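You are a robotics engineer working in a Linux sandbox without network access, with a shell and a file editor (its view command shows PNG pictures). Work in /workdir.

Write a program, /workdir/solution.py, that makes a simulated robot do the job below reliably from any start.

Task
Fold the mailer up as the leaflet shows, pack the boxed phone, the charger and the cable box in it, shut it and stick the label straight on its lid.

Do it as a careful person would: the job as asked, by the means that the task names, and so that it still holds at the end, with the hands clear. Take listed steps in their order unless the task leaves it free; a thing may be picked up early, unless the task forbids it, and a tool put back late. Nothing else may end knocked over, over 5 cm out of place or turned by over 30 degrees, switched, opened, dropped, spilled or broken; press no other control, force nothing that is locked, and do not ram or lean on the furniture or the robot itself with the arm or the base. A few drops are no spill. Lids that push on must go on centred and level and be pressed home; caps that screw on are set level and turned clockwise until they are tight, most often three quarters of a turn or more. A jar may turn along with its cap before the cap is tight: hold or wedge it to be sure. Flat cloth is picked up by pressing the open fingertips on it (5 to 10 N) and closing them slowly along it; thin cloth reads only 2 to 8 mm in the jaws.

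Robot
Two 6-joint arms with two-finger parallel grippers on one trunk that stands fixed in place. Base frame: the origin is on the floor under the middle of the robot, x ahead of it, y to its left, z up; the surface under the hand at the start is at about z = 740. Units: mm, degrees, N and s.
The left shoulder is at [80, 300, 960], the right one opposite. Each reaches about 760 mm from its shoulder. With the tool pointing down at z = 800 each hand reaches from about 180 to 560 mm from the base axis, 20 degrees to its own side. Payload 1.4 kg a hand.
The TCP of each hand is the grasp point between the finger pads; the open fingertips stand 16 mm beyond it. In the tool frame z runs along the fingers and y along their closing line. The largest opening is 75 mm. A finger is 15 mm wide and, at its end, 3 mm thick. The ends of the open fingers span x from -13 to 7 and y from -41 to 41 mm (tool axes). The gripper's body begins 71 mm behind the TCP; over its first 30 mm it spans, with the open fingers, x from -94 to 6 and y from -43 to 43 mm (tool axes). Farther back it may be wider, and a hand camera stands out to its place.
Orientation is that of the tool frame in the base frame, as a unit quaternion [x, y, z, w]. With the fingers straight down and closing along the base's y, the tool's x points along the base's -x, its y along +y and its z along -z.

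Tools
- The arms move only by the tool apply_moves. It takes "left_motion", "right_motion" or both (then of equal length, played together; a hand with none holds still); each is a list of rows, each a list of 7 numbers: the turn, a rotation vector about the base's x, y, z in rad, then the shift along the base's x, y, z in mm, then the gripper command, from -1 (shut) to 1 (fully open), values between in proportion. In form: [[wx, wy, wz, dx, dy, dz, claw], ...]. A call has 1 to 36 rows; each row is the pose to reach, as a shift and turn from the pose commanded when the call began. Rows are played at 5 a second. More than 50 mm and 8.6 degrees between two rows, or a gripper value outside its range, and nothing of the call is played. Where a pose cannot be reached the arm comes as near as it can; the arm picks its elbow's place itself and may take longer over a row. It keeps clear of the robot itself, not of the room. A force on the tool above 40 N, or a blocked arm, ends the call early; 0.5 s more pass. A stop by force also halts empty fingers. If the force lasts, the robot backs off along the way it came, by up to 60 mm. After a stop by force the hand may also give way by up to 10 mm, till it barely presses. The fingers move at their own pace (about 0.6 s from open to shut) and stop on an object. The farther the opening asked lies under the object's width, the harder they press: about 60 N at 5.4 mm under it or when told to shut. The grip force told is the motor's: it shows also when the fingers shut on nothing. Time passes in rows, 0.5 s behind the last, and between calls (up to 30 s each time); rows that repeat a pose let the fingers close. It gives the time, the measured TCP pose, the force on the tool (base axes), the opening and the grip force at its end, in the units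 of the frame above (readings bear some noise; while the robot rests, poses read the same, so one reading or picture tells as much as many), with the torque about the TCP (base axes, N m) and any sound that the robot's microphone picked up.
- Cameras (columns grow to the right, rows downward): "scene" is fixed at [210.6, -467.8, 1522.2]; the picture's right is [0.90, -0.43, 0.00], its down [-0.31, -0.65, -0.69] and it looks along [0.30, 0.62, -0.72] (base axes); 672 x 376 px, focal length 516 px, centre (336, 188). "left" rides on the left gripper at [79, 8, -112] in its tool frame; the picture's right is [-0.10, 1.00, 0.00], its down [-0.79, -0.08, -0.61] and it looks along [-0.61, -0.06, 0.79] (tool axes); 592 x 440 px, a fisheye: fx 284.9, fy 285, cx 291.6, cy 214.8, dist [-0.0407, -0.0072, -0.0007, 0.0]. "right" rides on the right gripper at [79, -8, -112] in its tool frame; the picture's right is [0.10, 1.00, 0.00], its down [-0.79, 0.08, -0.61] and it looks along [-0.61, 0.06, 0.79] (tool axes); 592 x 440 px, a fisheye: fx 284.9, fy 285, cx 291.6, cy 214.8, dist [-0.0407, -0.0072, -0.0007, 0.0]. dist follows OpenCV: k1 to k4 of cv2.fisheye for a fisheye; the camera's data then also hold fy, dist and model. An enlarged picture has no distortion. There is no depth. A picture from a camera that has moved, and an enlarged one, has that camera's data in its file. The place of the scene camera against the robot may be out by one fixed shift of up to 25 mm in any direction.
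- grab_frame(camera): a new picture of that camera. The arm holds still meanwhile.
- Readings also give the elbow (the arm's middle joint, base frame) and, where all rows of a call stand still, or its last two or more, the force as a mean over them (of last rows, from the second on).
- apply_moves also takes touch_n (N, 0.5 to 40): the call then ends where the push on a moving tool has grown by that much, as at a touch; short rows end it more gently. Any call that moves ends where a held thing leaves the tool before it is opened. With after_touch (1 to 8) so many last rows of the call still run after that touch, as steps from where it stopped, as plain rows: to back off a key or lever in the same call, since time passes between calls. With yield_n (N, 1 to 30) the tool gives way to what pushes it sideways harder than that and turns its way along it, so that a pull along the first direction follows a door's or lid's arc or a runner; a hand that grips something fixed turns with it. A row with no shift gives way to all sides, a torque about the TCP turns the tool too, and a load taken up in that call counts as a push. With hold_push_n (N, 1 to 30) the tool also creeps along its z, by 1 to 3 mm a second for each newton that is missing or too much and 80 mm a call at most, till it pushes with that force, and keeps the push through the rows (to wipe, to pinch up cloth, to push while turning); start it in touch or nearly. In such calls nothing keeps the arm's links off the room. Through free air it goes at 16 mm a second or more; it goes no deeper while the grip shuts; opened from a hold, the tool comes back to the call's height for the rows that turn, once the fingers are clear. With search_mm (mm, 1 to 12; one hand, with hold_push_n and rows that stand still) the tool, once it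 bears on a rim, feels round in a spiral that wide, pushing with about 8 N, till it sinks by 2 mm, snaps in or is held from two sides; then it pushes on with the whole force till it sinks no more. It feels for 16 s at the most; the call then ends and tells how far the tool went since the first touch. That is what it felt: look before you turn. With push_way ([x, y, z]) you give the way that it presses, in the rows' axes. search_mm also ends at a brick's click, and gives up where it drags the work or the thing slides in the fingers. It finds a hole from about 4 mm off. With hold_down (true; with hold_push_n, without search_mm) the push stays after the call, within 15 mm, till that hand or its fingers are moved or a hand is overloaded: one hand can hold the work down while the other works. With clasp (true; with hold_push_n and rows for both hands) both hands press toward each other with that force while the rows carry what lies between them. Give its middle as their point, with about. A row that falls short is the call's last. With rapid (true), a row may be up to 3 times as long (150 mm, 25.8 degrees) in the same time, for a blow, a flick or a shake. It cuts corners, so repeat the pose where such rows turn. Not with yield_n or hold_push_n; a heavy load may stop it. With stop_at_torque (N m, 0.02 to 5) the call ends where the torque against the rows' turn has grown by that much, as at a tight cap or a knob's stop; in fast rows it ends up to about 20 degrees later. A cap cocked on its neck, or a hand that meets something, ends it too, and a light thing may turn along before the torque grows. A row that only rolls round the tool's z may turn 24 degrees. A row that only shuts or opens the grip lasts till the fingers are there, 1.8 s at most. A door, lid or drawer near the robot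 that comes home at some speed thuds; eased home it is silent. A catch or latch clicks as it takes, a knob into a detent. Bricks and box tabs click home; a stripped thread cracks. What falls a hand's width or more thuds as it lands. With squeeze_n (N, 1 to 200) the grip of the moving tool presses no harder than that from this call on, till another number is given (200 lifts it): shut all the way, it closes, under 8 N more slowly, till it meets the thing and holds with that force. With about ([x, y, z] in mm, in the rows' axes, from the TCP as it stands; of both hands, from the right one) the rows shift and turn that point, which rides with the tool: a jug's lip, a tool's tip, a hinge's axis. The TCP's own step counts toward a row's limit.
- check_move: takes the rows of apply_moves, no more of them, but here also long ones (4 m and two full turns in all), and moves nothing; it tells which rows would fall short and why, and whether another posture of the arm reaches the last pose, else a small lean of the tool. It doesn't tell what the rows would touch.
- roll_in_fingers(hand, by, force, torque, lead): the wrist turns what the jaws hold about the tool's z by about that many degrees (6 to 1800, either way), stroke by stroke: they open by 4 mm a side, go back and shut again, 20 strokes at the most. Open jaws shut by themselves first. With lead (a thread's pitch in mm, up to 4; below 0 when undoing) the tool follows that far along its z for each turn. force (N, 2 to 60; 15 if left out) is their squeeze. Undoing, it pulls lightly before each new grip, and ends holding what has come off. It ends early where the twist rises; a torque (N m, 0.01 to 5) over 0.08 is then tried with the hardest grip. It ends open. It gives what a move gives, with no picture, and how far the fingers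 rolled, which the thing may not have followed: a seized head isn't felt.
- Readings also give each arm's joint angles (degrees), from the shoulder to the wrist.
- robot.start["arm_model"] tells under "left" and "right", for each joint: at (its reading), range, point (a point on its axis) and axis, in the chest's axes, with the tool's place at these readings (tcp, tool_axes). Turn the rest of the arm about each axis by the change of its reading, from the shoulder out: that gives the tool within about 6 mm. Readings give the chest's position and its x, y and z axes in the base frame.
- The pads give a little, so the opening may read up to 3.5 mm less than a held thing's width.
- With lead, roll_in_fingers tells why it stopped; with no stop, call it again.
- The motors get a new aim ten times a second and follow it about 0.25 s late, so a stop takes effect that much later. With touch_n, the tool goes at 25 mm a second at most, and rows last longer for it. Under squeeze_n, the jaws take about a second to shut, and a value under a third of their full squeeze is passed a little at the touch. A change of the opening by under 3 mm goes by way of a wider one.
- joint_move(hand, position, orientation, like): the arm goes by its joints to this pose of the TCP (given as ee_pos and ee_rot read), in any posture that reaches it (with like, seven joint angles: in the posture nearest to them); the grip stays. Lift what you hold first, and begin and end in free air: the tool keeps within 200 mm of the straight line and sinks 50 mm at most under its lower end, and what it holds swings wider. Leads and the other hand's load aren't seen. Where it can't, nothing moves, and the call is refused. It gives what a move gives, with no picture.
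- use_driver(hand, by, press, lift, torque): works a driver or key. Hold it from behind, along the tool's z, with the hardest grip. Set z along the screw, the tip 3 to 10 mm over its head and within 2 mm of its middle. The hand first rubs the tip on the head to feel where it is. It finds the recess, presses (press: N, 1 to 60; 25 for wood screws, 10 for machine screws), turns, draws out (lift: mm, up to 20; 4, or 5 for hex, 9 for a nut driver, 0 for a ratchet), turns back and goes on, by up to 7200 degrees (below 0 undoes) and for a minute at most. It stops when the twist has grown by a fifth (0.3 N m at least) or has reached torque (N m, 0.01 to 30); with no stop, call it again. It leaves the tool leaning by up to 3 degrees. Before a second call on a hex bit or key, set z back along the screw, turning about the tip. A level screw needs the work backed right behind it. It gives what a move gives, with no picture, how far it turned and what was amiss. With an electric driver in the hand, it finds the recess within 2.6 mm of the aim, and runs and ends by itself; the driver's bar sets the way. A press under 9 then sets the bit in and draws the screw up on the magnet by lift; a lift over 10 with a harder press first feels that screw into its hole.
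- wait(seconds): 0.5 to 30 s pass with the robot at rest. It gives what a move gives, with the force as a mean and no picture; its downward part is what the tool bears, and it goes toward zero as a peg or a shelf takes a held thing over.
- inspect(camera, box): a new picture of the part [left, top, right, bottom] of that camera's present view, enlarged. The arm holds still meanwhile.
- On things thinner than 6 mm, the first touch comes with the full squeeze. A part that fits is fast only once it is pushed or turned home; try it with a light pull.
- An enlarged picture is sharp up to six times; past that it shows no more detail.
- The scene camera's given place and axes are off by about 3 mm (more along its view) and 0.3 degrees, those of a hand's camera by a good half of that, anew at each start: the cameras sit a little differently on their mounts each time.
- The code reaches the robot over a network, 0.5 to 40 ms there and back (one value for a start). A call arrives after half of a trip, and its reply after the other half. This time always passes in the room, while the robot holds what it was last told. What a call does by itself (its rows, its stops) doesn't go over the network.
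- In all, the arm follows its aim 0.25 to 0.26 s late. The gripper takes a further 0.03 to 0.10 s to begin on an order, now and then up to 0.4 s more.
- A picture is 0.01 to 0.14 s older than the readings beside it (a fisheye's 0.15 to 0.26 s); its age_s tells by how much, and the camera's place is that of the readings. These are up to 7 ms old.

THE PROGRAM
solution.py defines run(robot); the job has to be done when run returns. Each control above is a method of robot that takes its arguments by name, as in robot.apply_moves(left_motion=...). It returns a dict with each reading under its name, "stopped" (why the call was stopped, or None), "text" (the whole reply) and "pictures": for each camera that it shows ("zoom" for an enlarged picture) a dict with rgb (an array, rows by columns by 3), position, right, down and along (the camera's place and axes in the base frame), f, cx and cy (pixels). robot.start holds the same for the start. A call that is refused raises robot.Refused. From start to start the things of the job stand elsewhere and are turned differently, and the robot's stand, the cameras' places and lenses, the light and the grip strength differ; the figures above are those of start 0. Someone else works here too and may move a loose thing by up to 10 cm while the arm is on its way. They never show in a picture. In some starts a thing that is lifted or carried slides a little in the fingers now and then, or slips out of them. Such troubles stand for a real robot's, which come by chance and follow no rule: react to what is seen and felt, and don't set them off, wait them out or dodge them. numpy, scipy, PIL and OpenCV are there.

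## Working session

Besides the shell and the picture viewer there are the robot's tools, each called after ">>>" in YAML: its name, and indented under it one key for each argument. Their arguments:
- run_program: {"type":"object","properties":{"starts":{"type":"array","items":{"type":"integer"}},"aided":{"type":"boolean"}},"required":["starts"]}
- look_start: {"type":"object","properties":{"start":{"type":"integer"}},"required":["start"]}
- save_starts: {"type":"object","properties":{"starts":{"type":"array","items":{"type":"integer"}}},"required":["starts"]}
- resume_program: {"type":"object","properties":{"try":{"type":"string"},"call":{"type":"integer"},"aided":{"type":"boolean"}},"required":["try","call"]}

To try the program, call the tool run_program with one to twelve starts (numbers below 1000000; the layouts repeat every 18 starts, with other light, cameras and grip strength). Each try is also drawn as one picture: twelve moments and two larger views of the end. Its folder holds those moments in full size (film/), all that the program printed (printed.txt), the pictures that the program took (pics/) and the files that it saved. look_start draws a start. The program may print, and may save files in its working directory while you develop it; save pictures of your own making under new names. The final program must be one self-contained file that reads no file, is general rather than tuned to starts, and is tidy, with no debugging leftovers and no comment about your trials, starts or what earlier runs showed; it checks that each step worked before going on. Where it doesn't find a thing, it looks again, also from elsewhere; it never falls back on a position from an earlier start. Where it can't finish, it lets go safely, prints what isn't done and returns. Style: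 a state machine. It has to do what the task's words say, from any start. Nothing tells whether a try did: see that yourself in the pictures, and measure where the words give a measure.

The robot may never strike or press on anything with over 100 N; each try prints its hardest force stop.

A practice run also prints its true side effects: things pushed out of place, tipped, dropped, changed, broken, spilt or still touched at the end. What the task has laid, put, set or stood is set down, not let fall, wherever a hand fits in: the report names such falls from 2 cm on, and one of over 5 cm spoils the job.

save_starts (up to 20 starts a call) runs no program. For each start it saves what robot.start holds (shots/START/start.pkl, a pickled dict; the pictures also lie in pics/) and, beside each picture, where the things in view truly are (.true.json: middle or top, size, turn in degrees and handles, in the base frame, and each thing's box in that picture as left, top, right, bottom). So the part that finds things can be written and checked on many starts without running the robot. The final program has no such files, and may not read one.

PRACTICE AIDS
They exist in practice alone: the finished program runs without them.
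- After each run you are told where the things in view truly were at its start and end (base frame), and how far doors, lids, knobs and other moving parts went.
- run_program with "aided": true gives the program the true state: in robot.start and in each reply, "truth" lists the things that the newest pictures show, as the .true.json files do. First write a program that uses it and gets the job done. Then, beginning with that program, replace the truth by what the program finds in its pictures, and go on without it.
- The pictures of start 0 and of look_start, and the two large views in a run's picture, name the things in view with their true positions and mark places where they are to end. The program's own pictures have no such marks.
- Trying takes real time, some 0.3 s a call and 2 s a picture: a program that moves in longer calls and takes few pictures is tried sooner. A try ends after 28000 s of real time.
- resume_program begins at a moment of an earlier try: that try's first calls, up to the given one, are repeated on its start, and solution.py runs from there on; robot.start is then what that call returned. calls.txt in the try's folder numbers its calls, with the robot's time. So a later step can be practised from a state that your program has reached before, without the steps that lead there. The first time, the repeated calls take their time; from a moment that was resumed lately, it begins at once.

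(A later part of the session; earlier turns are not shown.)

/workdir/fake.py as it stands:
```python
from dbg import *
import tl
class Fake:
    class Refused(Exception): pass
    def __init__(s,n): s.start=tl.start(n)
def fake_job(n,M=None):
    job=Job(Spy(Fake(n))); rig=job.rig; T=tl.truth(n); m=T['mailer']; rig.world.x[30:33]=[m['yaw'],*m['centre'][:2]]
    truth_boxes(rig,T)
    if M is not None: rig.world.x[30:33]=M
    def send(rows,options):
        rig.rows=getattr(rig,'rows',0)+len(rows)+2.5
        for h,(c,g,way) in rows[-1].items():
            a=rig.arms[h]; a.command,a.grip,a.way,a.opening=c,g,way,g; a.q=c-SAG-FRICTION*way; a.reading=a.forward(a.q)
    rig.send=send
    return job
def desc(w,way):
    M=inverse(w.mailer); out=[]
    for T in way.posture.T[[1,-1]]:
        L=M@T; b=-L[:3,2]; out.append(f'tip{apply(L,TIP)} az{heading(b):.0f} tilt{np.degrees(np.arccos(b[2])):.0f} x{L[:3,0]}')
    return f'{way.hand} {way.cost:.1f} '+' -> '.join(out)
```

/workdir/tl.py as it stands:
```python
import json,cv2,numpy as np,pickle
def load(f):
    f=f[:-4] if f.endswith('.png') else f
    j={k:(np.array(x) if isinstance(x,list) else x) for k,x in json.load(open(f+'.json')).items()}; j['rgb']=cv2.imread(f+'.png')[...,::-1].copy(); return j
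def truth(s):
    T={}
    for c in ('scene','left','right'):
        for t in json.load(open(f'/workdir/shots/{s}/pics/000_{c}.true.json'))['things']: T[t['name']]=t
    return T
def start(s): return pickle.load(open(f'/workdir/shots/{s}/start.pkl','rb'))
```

```bash
cd /workdir && ls && wc -l src/*.py dbg.py fake.py dry.py
```

```text
__pycache__
build.sh
cal_fit.pkl
ck
core.py
dbg.py
dev.py
dry.py
dry2.py
fake.py
keepfit.py
kin.py
lg.sh
log.txt
mont.py
old
pics
runs
s_front.py
s_lift.py
s_ride.py
s_walls.py
sheet.py
shots
sol_keep.py
solution.py
src
start0
t1.py
t10.py
t2.py
t3.py
t4.py
t5.py
t6.py
t7.py
t8.py
t9.py
t_label.py
t_look.py
t_open.py
t_top.py
tl.py
tmp.png
tmp2.png
v
vis.py
   293 src/a_geom.py
    96 src/b_arm.py
   172 src/c_room.py
   279 src/d_world.py
   300 src/e_rig.py
    11 src/f_eyes.py
   463 src/g_fold.py
    44 src/h_pack.py
   120 src/i_shut.py
    71 src/j_label.py
    10 src/z_job.py
   203 dbg.py
    20 fake.py
    27 dry.py
  2109 total
```

```bash
cd /workdir && cat src/a_geom.py src/d_world.py
```

```text
import itertools
import re

import cv2
import numpy as np
from scipy.optimize import nnls
from scipy.spatial.transform import Rotation

HANDS = ("left", "right")
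OTHER = {"left": "right", "right": "left"}
SIDE = {"left": 1, "right": -1}
SIGN = {"L": -1, "R": 1}
UP = np.array([0.0, 0.0, 1.0])
DOWN = np.diag([-1.0, 1.0, -1.0])


# ---------------------------------------------------------------- geometry

def vec(*values):
    return np.array(values, float)


def unit(v):
    v = np.asarray(v, float)
    return v / (np.linalg.norm(v) + 1e-12)


def units(V):
    return V / (np.linalg.norm(V, axis=-1, keepdims=True) + 1e-12)


def cross(a, b):
    return np.stack([a[..., 1] * b[..., 2] - a[..., 2] * b[..., 1],
                     a[..., 2] * b[..., 0] - a[..., 0] * b[..., 2],
                     a[..., 0] * b[..., 1] - a[..., 1] * b[..., 0]], -1)


def turn(v):
    """Rotation matrix of a rotation vector in degrees."""
    return cv2.Rodrigues(np.radians(np.asarray(v, float)))[0]


def turn_of(R):
    """Rotation vector, in degrees, of a rotation matrix."""
    return np.degrees(Rotation.from_matrix(R).as_rotvec())


def yaw_turn(angle):
    return turn([0, 0, angle])


def wrap(angle, period=360.0):
    return (angle + period / 2) % period - period / 2


def polar(angle):
    return vec(np.cos(np.radians(angle)), np.sin(np.radians(angle)), 0)


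def heading(v):
    return np.degrees(np.arctan2(v[1], v[0]))


def pose(p, R=None):
    T = np.eye(4)
    T[:3, 3] = p
    if R is not None:
        T[:3, :3] = R
    return T


def inverse(T):
    return pose(-T[:3, :3].T @ T[:3, 3], T[:3, :3].T)


def apply(T, P):
    return np.asarray(P, float) @ T[:3, :3].T + T[:3, 3]


def twist(x, centre):
    """Turn x[:3] (degrees) about centre, then shift x[3:]."""
    R = turn(x[:3])
    return pose(centre - R @ centre + x[3:6], R)


def blend(A, B, f):
    return pose(A[:3, 3] + (B[:3, 3] - A[:3, 3]) * f, turn(turn_of(B[:3, :3] @ A[:3, :3].T) * f) @ A[:3, :3])


def gap(A, B):
    """Distance and angle between two poses."""
    cosine = (np.sum(A[:3, :3] * B[:3, :3]) - 1) / 2
    return np.linalg.norm(A[:3, 3] - B[:3, 3]), np.degrees(np.arccos(np.clip(cosine, -1, 1)))


def axes(z, y):
    """Tool orientation with the fingers along z, closing as nearly along y as can be."""
    z = unit(z)
    y = unit(np.asarray(y, float) - z * (z @ y))
    return np.column_stack([cross(y, z), y, z])


def inside(poly, Q):
    a, b = poly[None], np.roll(poly, -1, 0)[None]
    x, y = Q[:, None, 0], Q[:, None, 1]
    straddles = (a[..., 1] > y) != (b[..., 1] > y)
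    left_of = x < (b[..., 0] - a[..., 0]) * (y - a[..., 1]) / (b[..., 1] - a[..., 1] + 1e-12) + a[..., 0]
    return (straddles & left_of).sum(1) % 2 == 1


def project(P, pic):
    d = np.atleast_2d(P) - pic["position"]
    x, y, z = d @ pic["right"], d @ pic["down"], d @ pic["along"]
    if "dist" in pic:
        r = np.hypot(x, y) + 1e-9
        t = np.minimum(np.arctan2(r, z), 1.7)
        scale = t * np.polyval([*pic["dist"][::-1], 1], t * t) / r
    else:
        scale = 1 / np.maximum(z, 1.0)
    return np.column_stack([pic["f"] * scale * x + pic["cx"], pic.get("fy", pic["f"]) * scale * y + pic["cy"]])


def rays(px, pic):
    px = np.atleast_2d(px).astype(float)
    x, y = (px[:, 0] - pic["cx"]) / pic["f"], (px[:, 1] - pic["cy"]) / pic.get("fy", pic["f"])
    z = np.ones_like(x)
    if "dist" in pic:
        r = t = np.hypot(x, y) + 1e-9
        for _ in range(8):
            t = np.minimum(r / np.polyval([*pic["dist"][::-1], 1], t * t), 1.7)
        x, y, z = x / r * np.sin(t), y / r * np.sin(t), np.cos(t)
    d = np.outer(x, pic["right"]) + np.outer(y, pic["down"]) + np.outer(z, pic["along"])
    return d / np.linalg.norm(d, axis=1)[:, None]


def on_plane(px, pic, z):
    d = rays(px, pic)
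    return pic["position"] + d * ((z - pic["position"][2]) / np.minimum(d[:, 2], -1e-3))[:, None]


def moved(pic, D):
    out = dict(pic, position=apply(D, pic["position"]))
    for key in ("right", "down", "along"):
        out[key] = D[:3, :3] @ pic[key]
    return out


# ---------------------------------------------------------------- the mailer's panels
# Mailer frame: u along the long side, v from the front wall toward the lid, w up; the origin is in the
# middle of the card's thickness. Hinge angles are 0 when flat and grow as a panel folds inward.

HALF_CARD = 1.5


def make_panels():
    def mirrored(half):
        return half + [(-u, v) for u, v in half[::-1]]

    def arc(centre, radius, first, last, count):
        return [tuple(centre + radius * polar(a)[:2]) for a in np.linspace(first, last, count)]

    table = {
        "base": (None, None, None, mirrored([(96.2, -57.5), (96.2, 57.5)])),
        "front": ("base", (0, -57.5), (0, -1), mirrored(arc((0, -116.3), 10.7, 90, 0, 4) + [(93, -116.3), (93, -57.5)])),
        "back": ("base", (0, 57.5), (0, 1), mirrored([(93, 57.5), (93, 116.6)])),
        "lid": ("back", (0, 116.6), (0, 1), mirrored([(85.2, 116.6), (85.2, 228.3)])),
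        "flap": ("lid", (0, 228.3), (0, 1), mirrored([(80.4, 228.3)] + arc((58.4, 258.2), 22, 0, 90, 5)))}
    ear = vec((93, 60.4), (142, 60.4), (146.3, 64.5), (146.3, 98.4), (121, 112), (93, 114))
    wing = vec((85.2, 119), (95.3, 120.6), (107.2, 127.8), (117.8, 138.4), (134.8, 165.2), (134.8, 203.7), (85.2, 220.8))
    inner = vec((162.1, 54.7), (218.8, 52), (218.8, 41), (220.9, 38.5), (220.9, 21.5), (218.8, 19))
    for end, s in (("R", 1), ("L", -1)):
        def strip(u0, v0, u1, v1):
            return [(s * u0, -v0), (s * u1, -v1), (s * u1, v1), (s * u0, v0)]
        table["front ear" + end] = ("front", (93 * s, 0), (s, 0), ear * (s, -1))
        table["back ear" + end] = ("back", (93 * s, 0), (s, 0), ear * (s, 1))
        table["wing" + end] = ("lid", (84.9 * s, 0), (s, 0), wing * (s, 1))
        table["outer" + end] = ("base", (96.2 * s, 0), (s, 0), strip(96.2, 58.5, 155.4, 58.5))
        table["top" + end] = ("outer" + end, (155.4 * s, 0), (s, 0), strip(155.4, 54.7, 162.1, 54.7))
        table["inner" + end] = ("top" + end, (162.1 * s, 0), (s, 0), np.concatenate([inner * (s, -1), inner[::-1] * (s, 1)]))
    panels = {}
    for name, (parent, hinge, out, poly) in table.items():
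        poly = np.array(poly, float)
        u, v = poly.T
        anticlockwise = (u * np.roll(v, -1) - v * np.roll(u, -1)).sum() > 0
        panels[name] = {"parent": parent, "poly": poly if anticlockwise else poly[::-1], "carries": []}
        if parent:
            panels[name].update(hinge=vec(*hinge, 0), out=vec(*out, 0), axis=cross(vec(*out, 0), UP))
    for k, name in enumerate(panels):
        while name:
            panels[name]["carries"].append(k)
            name = panels[name]["parent"]
    return panels


PANELS = make_panels()
NAMES = list(PANELS)
HINGES = NAMES[1:]
CUT, SLOT = -1, -2


def edge_samples(step=5.0):
    """Points along all cuts and creases: their panel, what lies across (a panel, CUT or SLOT), place, way out."""
    rows = []
    for k, name in enumerate(NAMES):
        poly = PANELS[name]["poly"]
        for a, b in zip(poly, np.roll(poly, -1, 0)):
            length = np.linalg.norm(b - a)
            out = vec(b[1] - a[1], a[0] - b[0]) / max(length, 1e-9)
            count = int(length / step + 0.25)
            for f in (np.arange(count) + 0.5) / max(count, 1):
                p = a + (b - a) * f
                across = [j for j, n in enumerate(NAMES) if j != k and inside(PANELS[n]["poly"], p[None] + 0.7 * out)[0]]
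                if not across or NAMES[across[0]] == PANELS[name]["parent"]:
                    rows.append((k, across[0] if across else CUT, *p, 0, *out, 0))
    for s in (1, -1):
        for v in (-39, -33, -27, -21, 21, 27, 33, 39):
            rows += [(0, SLOT, 87.3 * s, v, 0, s, 0, 0), (0, SLOT, 92 * s, v, 0, -s, 0, 0)]
    rows = np.array(rows)
    return rows[:, 0].astype(int), rows[:, 1].astype(int), rows[:, 2:5], rows[:, 5:8]


EDGE_PANEL, EDGE_ACROSS, EDGE_AT, EDGE_OUT = edge_samples()
AGAINST_ROOM, AGAINST_CARD, CREASE = 0, 1, 2


def panel_frames(T, angles):
    frames = {"base": T}
    for name in HINGES:
        panel = PANELS[name]
        R = turn(panel["axis"] * angles.get(name, 0.0))
        frames[name] = frames[panel["parent"]] @ pose(panel["hinge"] - R @ panel["hinge"], R)
    return frames


def cast(frames, eye, P):
    """For each panel, the fraction of the way from eye to P at which the ray meets it (inf: it misses)."""
    out = np.full((len(NAMES), len(P)), np.inf)
    for k, name in enumerate(NAMES):
        R, poly = frames[name][:3, :3], PANELS[name]["poly"]
        e, d = (eye - frames[name][:3, 3]) @ R, (P - eye) @ R
        s = -e[2] / np.where(np.abs(d[:, 2]) < 1e-9, 1e-9, d[:, 2])
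        Q = e[:2] + s[:, None] * d[:, :2]
        hit = (s > 0) & (Q >= poly.min(0)).all(1) & (Q <= poly.max(0)).all(1)
        if hit.any():
            hit[hit] = inside(poly, Q[hit])
        out[k, hit] = s[hit]
    return out


def visible_edges(frames, eye, panels=None):
    """Edge points seen from eye: their panel, place, way out across the line of sight, and kind."""
    pick = np.ones(len(EDGE_AT), bool) if panels is None else np.isin(EDGE_PANEL, panels)
    panel, across = EDGE_PANEL[pick], EDGE_ACROSS[pick]
    M = np.array([frames[name] for name in NAMES])
    R = M[panel, :3, :3]
    P = np.einsum("nij,nj->ni", R, EDGE_AT[pick]) + M[panel, :3, 3]
    out, normal = np.einsum("nij,nj->ni", R, EDGE_OUT[pick]), R[:, :, 2]
    distance = np.linalg.norm(eye - P, axis=1)
    sight = (eye - P) / distance[:, None]
    X = cross(cross(normal, out), sight)
    X *= (np.sign((X * out).sum(1)) / (np.linalg.norm(X, axis=1) + 1e-9))[:, None]
    normal2 = M[np.maximum(across, 0), :3, 2]
    facing, facing2, bend = (normal * sight).sum(1), (normal2 * sight).sum(1), (normal * normal2).sum(1)
    rim = (across >= 0) & (facing * facing2 < 0)
    fold = (across >= 0) & ~rim
    mitre = np.where(facing > 0, np.maximum(1 + bend, 0.5), np.sqrt(2 + 2 * bend + 1e-6))
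    lift = np.where(fold[:, None], (normal + normal2) / mitre[:, None], normal) * np.sign(facing)[:, None]
    Q = P + HALF_CARD * np.where(rim[:, None], X, lift)
    Q += X * (0.23 * (across < 0) * np.maximum((out * sight).sum(1), 0))[:, None]
    both = np.abs([facing, facing2])
    keep = (np.where(rim, both.max(0), np.where(fold, both.min(0), both[0])) > 0.12) & ~(fold & (bend > 0.8))
    panel, across, Q, X, fold, distance = (a[keep] for a in (panel, across, Q, X, fold, distance))
    count = len(Q)
    meets = cast(frames, eye, np.concatenate([Q + 2 * X, Q - X])).reshape(len(NAMES), 2, count)
    meets[panel, :, np.arange(count)] = np.inf
    meets[np.where(across >= 0, across, panel), :, np.arange(count)] = np.inf
    seen = ~((meets - 1) * distance < -4).any((0, 1))
    kind = np.where(fold, CREASE, np.where(np.isfinite(meets[:, 0]).any(0) & (across != SLOT), AGAINST_CARD, AGAINST_ROOM))
    return panel[seen], Q[seen], X[seen], kind[seen]


def gripper_hulls(opening):
    """Convex pieces of a gripper, in its tool frame."""
    hulls = []
    for s in (1, -1):
        def section(z, x0, thick):
            return [(x, s * (opening / 2 + y), z) for x in (x0, 7) for y in (0, thick)]
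        hulls += [section(16, -5, 2) + section(-9, -28, 5.5), section(-9, -28, 5.5) + section(-40, -57, 18),
                  section(-40, -57, 18) + section(-57, -94, 26) + section(-71, -94, 26)]
    hulls.append([(x, y, z) for x in (-94, 7) for y in (-46, 46) for z in (-66, -101)])
    hulls.append([(x, y, z) for x in (-75, -13) for y in (-31, 31) for z in (-101, -200)])
    return [np.array(h, float) for h in hulls]


# ---------------------------------------------------------------- what the pictures tell

class View:
    """A picture with the maps that edges are looked for in."""

    def __init__(self, camera, pic, hands, balls, q=None, way=None):
        self.camera, self.raw, self.q, self.way = camera, pic, q, way
        self.hands, self.balls = hands, balls
        self.rest = np.zeros(6)
        self.colour = cv2.GaussianBlur(pic["rgb"].astype(np.float32), (0, 0), 0.7)
        r, g, b = self.colour.transpose(2, 0, 1)
        total = r + g + b + 25
        hue = (g - b) / np.maximum(r - b, 4)
        card = (np.clip(((r - b) / total - 0.03) / 0.05, 0, 1) * np.clip((hue - 0.4) / 0.08, 0, 1)
                * np.clip((0.95 - hue) / 0.1, 0, 1) * np.clip((total - 110) / 40, 0, 1))
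        warmth = (r - b) / 110 / np.sqrt(np.maximum(cv2.blur(total, (9, 9)), 100) / 400)
        self.maps = np.dstack([np.sqrt(total / 400), warmth, card, self.unmasked()]).astype(np.float32)

    def unmasked(self):
        pic = self.raw
        mask = np.zeros(pic["rgb"].shape[:2], np.uint8)
        for T, opening in self.hands:
            for hull in gripper_hulls(opening):
                P = apply(T, hull)
                P = np.concatenate([p + (P - p) * f for p in P for f in (0.25, 0.5, 1)])
                P = P[(P - pic["position"]) @ pic["along"] > 5]
                if len(P) > 3:
                    cv2.fillConvexPoly(mask, cv2.convexHull(np.clip(project(P, pic), -3000, 3000).astype(np.int32)), 1)
        for centre, radius in self.balls:
            sight = unit(centre - pic["position"])
            across = unit(cross(sight, pic["down"]))
            P = centre + radius * np.array([across * c + cross(sight, across) * s for c, s, _ in map(polar, range(0, 360, 30))])
            if sight @ pic["along"] > 0.3:
                cv2.fillConvexPoly(mask, cv2.convexHull(np.clip(project(P, pic), -3000, 3000).astype(np.int32)), 1)
        free = 1 - cv2.dilate(mask, np.ones((7, 7), np.uint8))
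        free[:2] = free[-2:] = free[:, :2] = free[:, -2:] = 0
        if "dist" in pic:
            y, x = np.mgrid[:free.shape[0], :free.shape[1]]
            free[np.hypot(x - pic["cx"], y - pic["cy"]) > 0.98 * pic["f"]] = 0
        return free

    def sample(self, px):
        grid = px.astype(np.float32).reshape(-1, px.shape[-2], 2)
        return cv2.remap(self.maps, grid[..., 0], grid[..., 1], cv2.INTER_LINEAR).reshape(*px.shape[:-1], 4)

    def tip_mark(self, T):
        """How far, in the frame T of its shut gripper, the camera sits from its given place, by the fingertip's outline."""
        depth = np.arange(2, 22, 1.5)
        sides = [np.column_stack([np.full(len(depth), 6.5), s * (1.7 + 0.155 * depth), 16 - depth]) for s in (1, -1)]
        end = np.array([(6.5, y, 14.4) for y in (-0.6, -0.3, 0, 0.3, 0.6)])
        outward = np.concatenate([np.tile((0, s, 0), (len(depth), 1)) for s in (1, -1)] + [np.tile((0.5, 0, 0.9), (5, 1))])
        camera = apply(inverse(T), self.raw["position"])
        up = unit(cross(vec(0, 1, 0), TIP - camera))
        shifts = np.array([(0, y, 0) + up * h for y in np.arange(-4, 4.1, 0.2) for h in np.arange(-4, 4.1, 0.25)])
        colours = []
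        for s in (1, -1):
            P = np.concatenate([*sides, end]) + 0.8 * s * outward - shifts[:, None]
            px = project(apply(T, P.reshape(-1, 3)), self.raw).astype(np.float32).reshape(len(shifts), -1, 2)
            colours.append(cv2.remap(self.colour, px[..., 0], px[..., 1], cv2.INTER_LINEAR))
        body = project(apply(T, [(6.5, y, -14) for y in (-3, 3)]), self.raw).astype(int)
        grey = self.colour[body[:, 1], body[:, 0]].mean(0)
        contrast = np.linalg.norm(colours[0] - grey, axis=-1) - np.linalg.norm(colours[1] - grey, axis=-1)
        score = contrast[:, :-5].mean(1) + 0.5 * contrast[:, -5:].mean(1)
        return shifts[np.argmax(score)] if contrast[np.argmax(score), -5:].mean() > 30 else None

    def edge_strength(self, pic, Q, X, kind, reach):
        """Across each edge point: offsets in pixels, the strength of an edge there, usable or not, pixels per mm."""
        p = project(Q, pic)
        n = 2 * (project(Q + 0.5 * X, pic) - p)
        scale = np.linalg.norm(n, axis=1) + 1e-9
        t = np.arange(-reach - 4, reach + 4.01, 0.5)
        m = self.sample(p[:, None] + (n / scale[:, None])[:, None] * t[None, :, None])
        count = len(t) - 16

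        def at(d, channel):
            return m[:, 8 + d:8 + d + count, channel]
        light, warm, beyond = at(-2, 0) - at(2, 0), at(-2, 1) - at(2, 1), at(8, 2)
        free = np.minimum(np.minimum(at(-6, 3), at(6, 3)), at(0, 3)) > 0.99
        outline = (np.maximum(warm, 0) + 0.5 * np.maximum(light, 0) + 0.3 * np.maximum(-light, 0) * (1 - beyond)) * (1 - 0.6 * beyond)
        strength = np.where(kind[:, None] == AGAINST_ROOM, outline, 1.5 * np.hypot(light, 0.5 * warm))
        return t[8:8 + count], strength * (0.1 + 0.9 * at(-6, 2)) * free, free[:, count // 2], scale


class World:
    """Kalman filter over the arms' joint offsets (a lasting part and one that changes with the posture),
    the scene camera's mount, the mailer's place and its hinge angles."""

    OFFSET = {"left": slice(0, 6), "right": slice(12, 18)}
    LOCAL = {"left": slice(6, 12), "right": slice(18, 24)}
    SCENE = slice(24, 30)
    MAILER = slice(30, 34)                                  # yaw, x, y, height of the table
    HINGE = {name: 34 + k for k, name in enumerate(HINGES)}
    SIZE = 34 + len(HINGES)
    LOCAL_SIGMA = vec(0.15, 0.17, 0.22, 0.4, 0.4, 0.4)
    HAND_SCATTER = vec(0.1, 0.1, 0.1, 0.3, 0.3, 0.3)        # of a hand's camera about its calibrated pose

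    def __init__(self, arms):
        self.arms, self.shapes = arms, {}
        self.x = np.zeros(self.SIZE)
        self.x[33] = 740.0
        self.tip_marks = {hand: [] for hand in HANDS}       # shifts of a hand's camera on its mount, one a picture
        arm = [0.8, 0.8, 1.2, 2.5, 2.5, 2.5, *self.LOCAL_SIGMA]
        self.P = np.diag(vec(*arm, *arm, 0.3, 0.3, 0.3, 14, 14, 14, 5, 20, 20, 1, *[0.05] * len(HINGES)) ** 2)

    @property
    def table(self):
        return self.x[33]

    @property
    def mailer(self):
        return pose(self.x[31:34] + HALF_CARD * UP, yaw_turn(self.x[30]))

    @property
    def angles(self):
        return {name: self.x[k] for name, k in self.HINGE.items()}

    def frames(self, **changed):
        key = self.x.tobytes(), tuple(sorted(changed.items()))
        if key not in self.shapes:
            if len(self.shapes) > 300:
                self.shapes.clear()
            self.shapes[key] = panel_frames(self.mailer, {**self.angles, **changed})
        return self.shapes[key]

    def doubt(self, name):
        return np.sqrt(self.P[self.HINGE[name], self.HINGE[name]])

    def reset(self, k, value, sigma):
        self.x[k] = value
        self.P[k, :] = self.P[:, k] = 0
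        self.P[k, k] = sigma ** 2

    def expect(self, name, angle, sigma):
        self.reset(self.HINGE[name], angle, sigma)

    def loosen(self, turn_sigma, shift_sigma):
        """The mailer may have moved by about this much."""
        self.P[[30, 31, 32], [30, 31, 32]] += vec(turn_sigma, shift_sigma, shift_sigma) ** 2

    def offset(self, hand):
        return self.x[self.OFFSET[hand]] + self.x[self.LOCAL[hand]]

    def drift(self, hand, degrees):
        """An arm's joints have moved so far: what was known of its local offsets fades."""
        local, kept = self.LOCAL[hand], np.exp(-degrees / 70 - 0.03)
        self.x[local] *= kept
        self.P[local, :] *= kept
        self.P[:, local] *= kept
        self.P[local, local] += np.diag((1 - kept ** 2) * self.LOCAL_SIGMA ** 2)

    def true_joints(self, hand, q, way):
        return q + self.offset(hand) - LASH * way

    def tool(self, hand):
        arm = self.arms[hand]
        return self.correction(hand, arm.q, arm.way) @ arm.reading

    def correction(self, hand, q, way):
        arm = self.arms[hand]
        return arm.forward(self.true_joints(hand, q, way)) @ inverse(arm.forward(q))

    def placed(self, view):
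        """The picture with its camera's best known place, the point it turns about, and how the state moves it."""
        J = np.zeros((6, self.SIZE))
        if view.camera == "scene":
            J[:, self.SCENE] = np.eye(6)
            return moved(view.raw, twist(self.x[self.SCENE], view.raw["position"])), view.raw["position"], J
        arm, q = self.arms[view.camera], self.true_joints(view.camera, view.q, view.way)
        T = arm.forward(q)
        mount = np.median(self.tip_marks[view.camera] or [np.zeros(3)], 0)
        J[:, self.OFFSET[view.camera]] = J[:, self.LOCAL[view.camera]] = arm.jacobian(q, T[:3, 3])
        return moved(view.raw, twist(view.rest, T[:3, 3]) @ T @ pose(mount) @ inverse(arm.forward(view.q))), T[:3, 3], J

    def pic(self, view):
        return self.placed(view)[0]

    def support(self, views, frames, panels=None, reach=1.5):
        """How well the pictures show the edges of these panels: above 0 for each point with an edge, below without."""
        total = 0.0
        for view in views:
            pic = self.pic(view)
            _, Q, X, kind = visible_edges(frames, pic["position"], panels)
            if len(Q):
                _, strength, free, _ = view.edge_strength(pic, Q, X, kind, reach)
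                full = np.where(kind == AGAINST_ROOM, 0.3, 0.15)
                total += ((np.minimum(strength.max(1) / full, 1) - 0.35) * np.where(kind == AGAINST_ROOM, 1, 0.6) * free).sum()
        return total

    def scan(self, views, name, low, high, step=3.0, panels=None):
        """Set a hinge to the angle within low..high that the pictures support best."""
        tried = np.arange(low, high + 0.1, step)
        panels = PANELS[name]["carries"] if panels is None else panels
        scores = [self.support(views, self.frames(**{name: a}), panels, 2.0) for a in tried]
        best = int(np.argmax(scores))
        if scores[best] > 1.5:
            self.expect(name, tried[best], 2 * step)
        return scores[best]

    def aim(self, view, span):
        """Turn a picture's camera by up to span degrees so that the mailer's outline comes to lie on the card's."""
        pic, centre, _ = self.placed(view)
        _, Q, X, kind = visible_edges(self.frames(), pic["position"])
        Q, X = Q[kind == AGAINST_ROOM][::2], X[kind == AGAINST_ROOM][::2]
        if len(Q) < 10:
            return
        for step, extent in ((1.0, span), (0.4, 1.0)):
            pic = self.pic(view)
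            grid = np.arange(-extent, extent + 0.01, step)
            tried = np.array([pic["right"] * a + pic["down"] * b + pic["along"] * c
                              for a in grid for b in grid for c in (-extent / 2, 0, extent / 2)])
            width = np.linalg.norm(Q - pic["position"], axis=1)[:, None] * np.radians(step) * 1.2
            turns = Rotation.from_rotvec(-np.radians(tried)).as_matrix()
            P = np.einsum("kij,nj->kni", turns, np.concatenate([Q - X * width, Q + X * width]) - centre) + centre
            m = view.sample(project(P.reshape(-1, 3), pic).reshape(len(tried), -1, 2))
            within, beyond = m[:, :len(Q)], m[:, len(Q):]
            score = ((within[..., 2] - beyond[..., 2]) * within[..., 3] * beyond[..., 3]).sum(1)
            view.rest[:3] += tried[np.argmax(score - 0.02 * len(Q) * (np.linalg.norm(tried, axis=1) / span) ** 2)]

    def edge_equations(self, views, reach):
        """For each usable edge point: how the unknowns move it, its offset from the edge found, its weight, its panel."""
        frames, parts = self.frames(), []
        for i, view in enumerate(views):
            pic, centre, by_state = self.placed(view)
            panel, Q, X, kind = visible_edges(frames, pic["position"])
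            if not len(Q):
                continue
            t, strength, free, scale = view.edge_strength(pic, Q, X, kind, reach)
            peak = np.zeros(strength.shape, bool)
            peak[:, 1:-1] = (strength[:, 1:-1] >= strength[:, :-2]) & (strength[:, 1:-1] > strength[:, 2:])
            score = np.minimum(strength, 0.5) * peak * np.exp(-0.72 * (t / reach) ** 2)
            rows, j = np.arange(len(Q)), np.clip(score.argmax(1), 1, len(t) - 2)
            before, at, after = strength[rows, j - 1], strength[rows, j], strength[rows, j + 1]
            offset = t[j] + 0.25 * np.clip((before - after) / np.minimum(before - 2 * at + after, -1e-6), -1, 1)
            weight = np.clip((score[rows, j] > 0) * (at - 0.03) / 0.15, 0, 1) * np.where(kind == AGAINST_ROOM, 1, 0.35)
            G = X * scale[:, None]
            by_camera = -np.hstack([np.radians(cross(Q - centre, G)), G])
            J = np.zeros((len(Q), self.SIZE + 6 * len(views)))
            J[:, :self.SIZE] = by_camera @ by_state
            J[:, self.SIZE + 6 * i:self.SIZE + 6 * i + 6] = by_camera
            J[:, self.MAILER] = np.column_stack([np.radians(cross(Q - frames["base"][:3, 3], G)[:, 2]), G])
            for name, k in self.HINGE.items():
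                carried, F = np.isin(panel, PANELS[name]["carries"]), frames[name]
                swing = cross(F[:3, :3] @ PANELS[name]["axis"], Q[carried] - apply(F, PANELS[name]["hinge"]))
                J[carried, k] = np.radians((swing * G[carried]).sum(1))
            parts.append((J[free], offset[free], weight[free], panel[free]))
        return [np.concatenate(part) for part in zip(*parts)]

    def fit(self, views, reaches=(8, 5, 3, 2, 2), scatter=1.0):
        """Update the state from the mailer's edges in the views. Returns the edge points found and looked for, by panel."""
        sigma = np.concatenate([self.HAND_SCATTER * (scatter if v.camera != "scene" else 1e-3) for v in views])
        size = self.SIZE + len(sigma)
        prior = np.zeros((size, size))
        prior[:self.SIZE, :self.SIZE] = np.linalg.inv(self.P)
        prior[self.SIZE:, self.SIZE:] = np.diag(sigma ** -2.0)
        mean = np.concatenate([self.x, np.zeros(len(sigma))])
        found = sought = np.zeros(len(NAMES), int)
        A = prior
        for reach in reaches:
            equations = self.edge_equations(views, reach)
            if not equations:
                break
            J, offset, weight, panel = equations
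            x = np.concatenate([self.x] + [v.rest for v in views])
            step = np.zeros(size)
            for width in (0.7 * reach, 0.4 * reach, 0.3 * reach, max(0.6, 0.2 * reach)):
                W = weight / (1 + ((offset - J @ step) / width) ** 2) / (1.2 + 0.3 * width) ** 2
                A = J.T @ (J * W[:, None]) + prior
                step = np.linalg.solve(A, J.T @ (W * offset) - prior @ (x - mean))
            x += step
            self.x = x[:self.SIZE]
            for view, rest in zip(views, x[self.SIZE:].reshape(-1, 6)):
                view.rest = rest
            good = (weight > 0.05) & (np.abs(offset - J @ step) < 1.3)
            found, sought = np.bincount(panel[good], minlength=len(NAMES)), np.bincount(panel, minlength=len(NAMES))
        self.P = np.linalg.inv(A)[:self.SIZE, :self.SIZE]
        self.P = (self.P + self.P.T) / 2
        return found, sought
```

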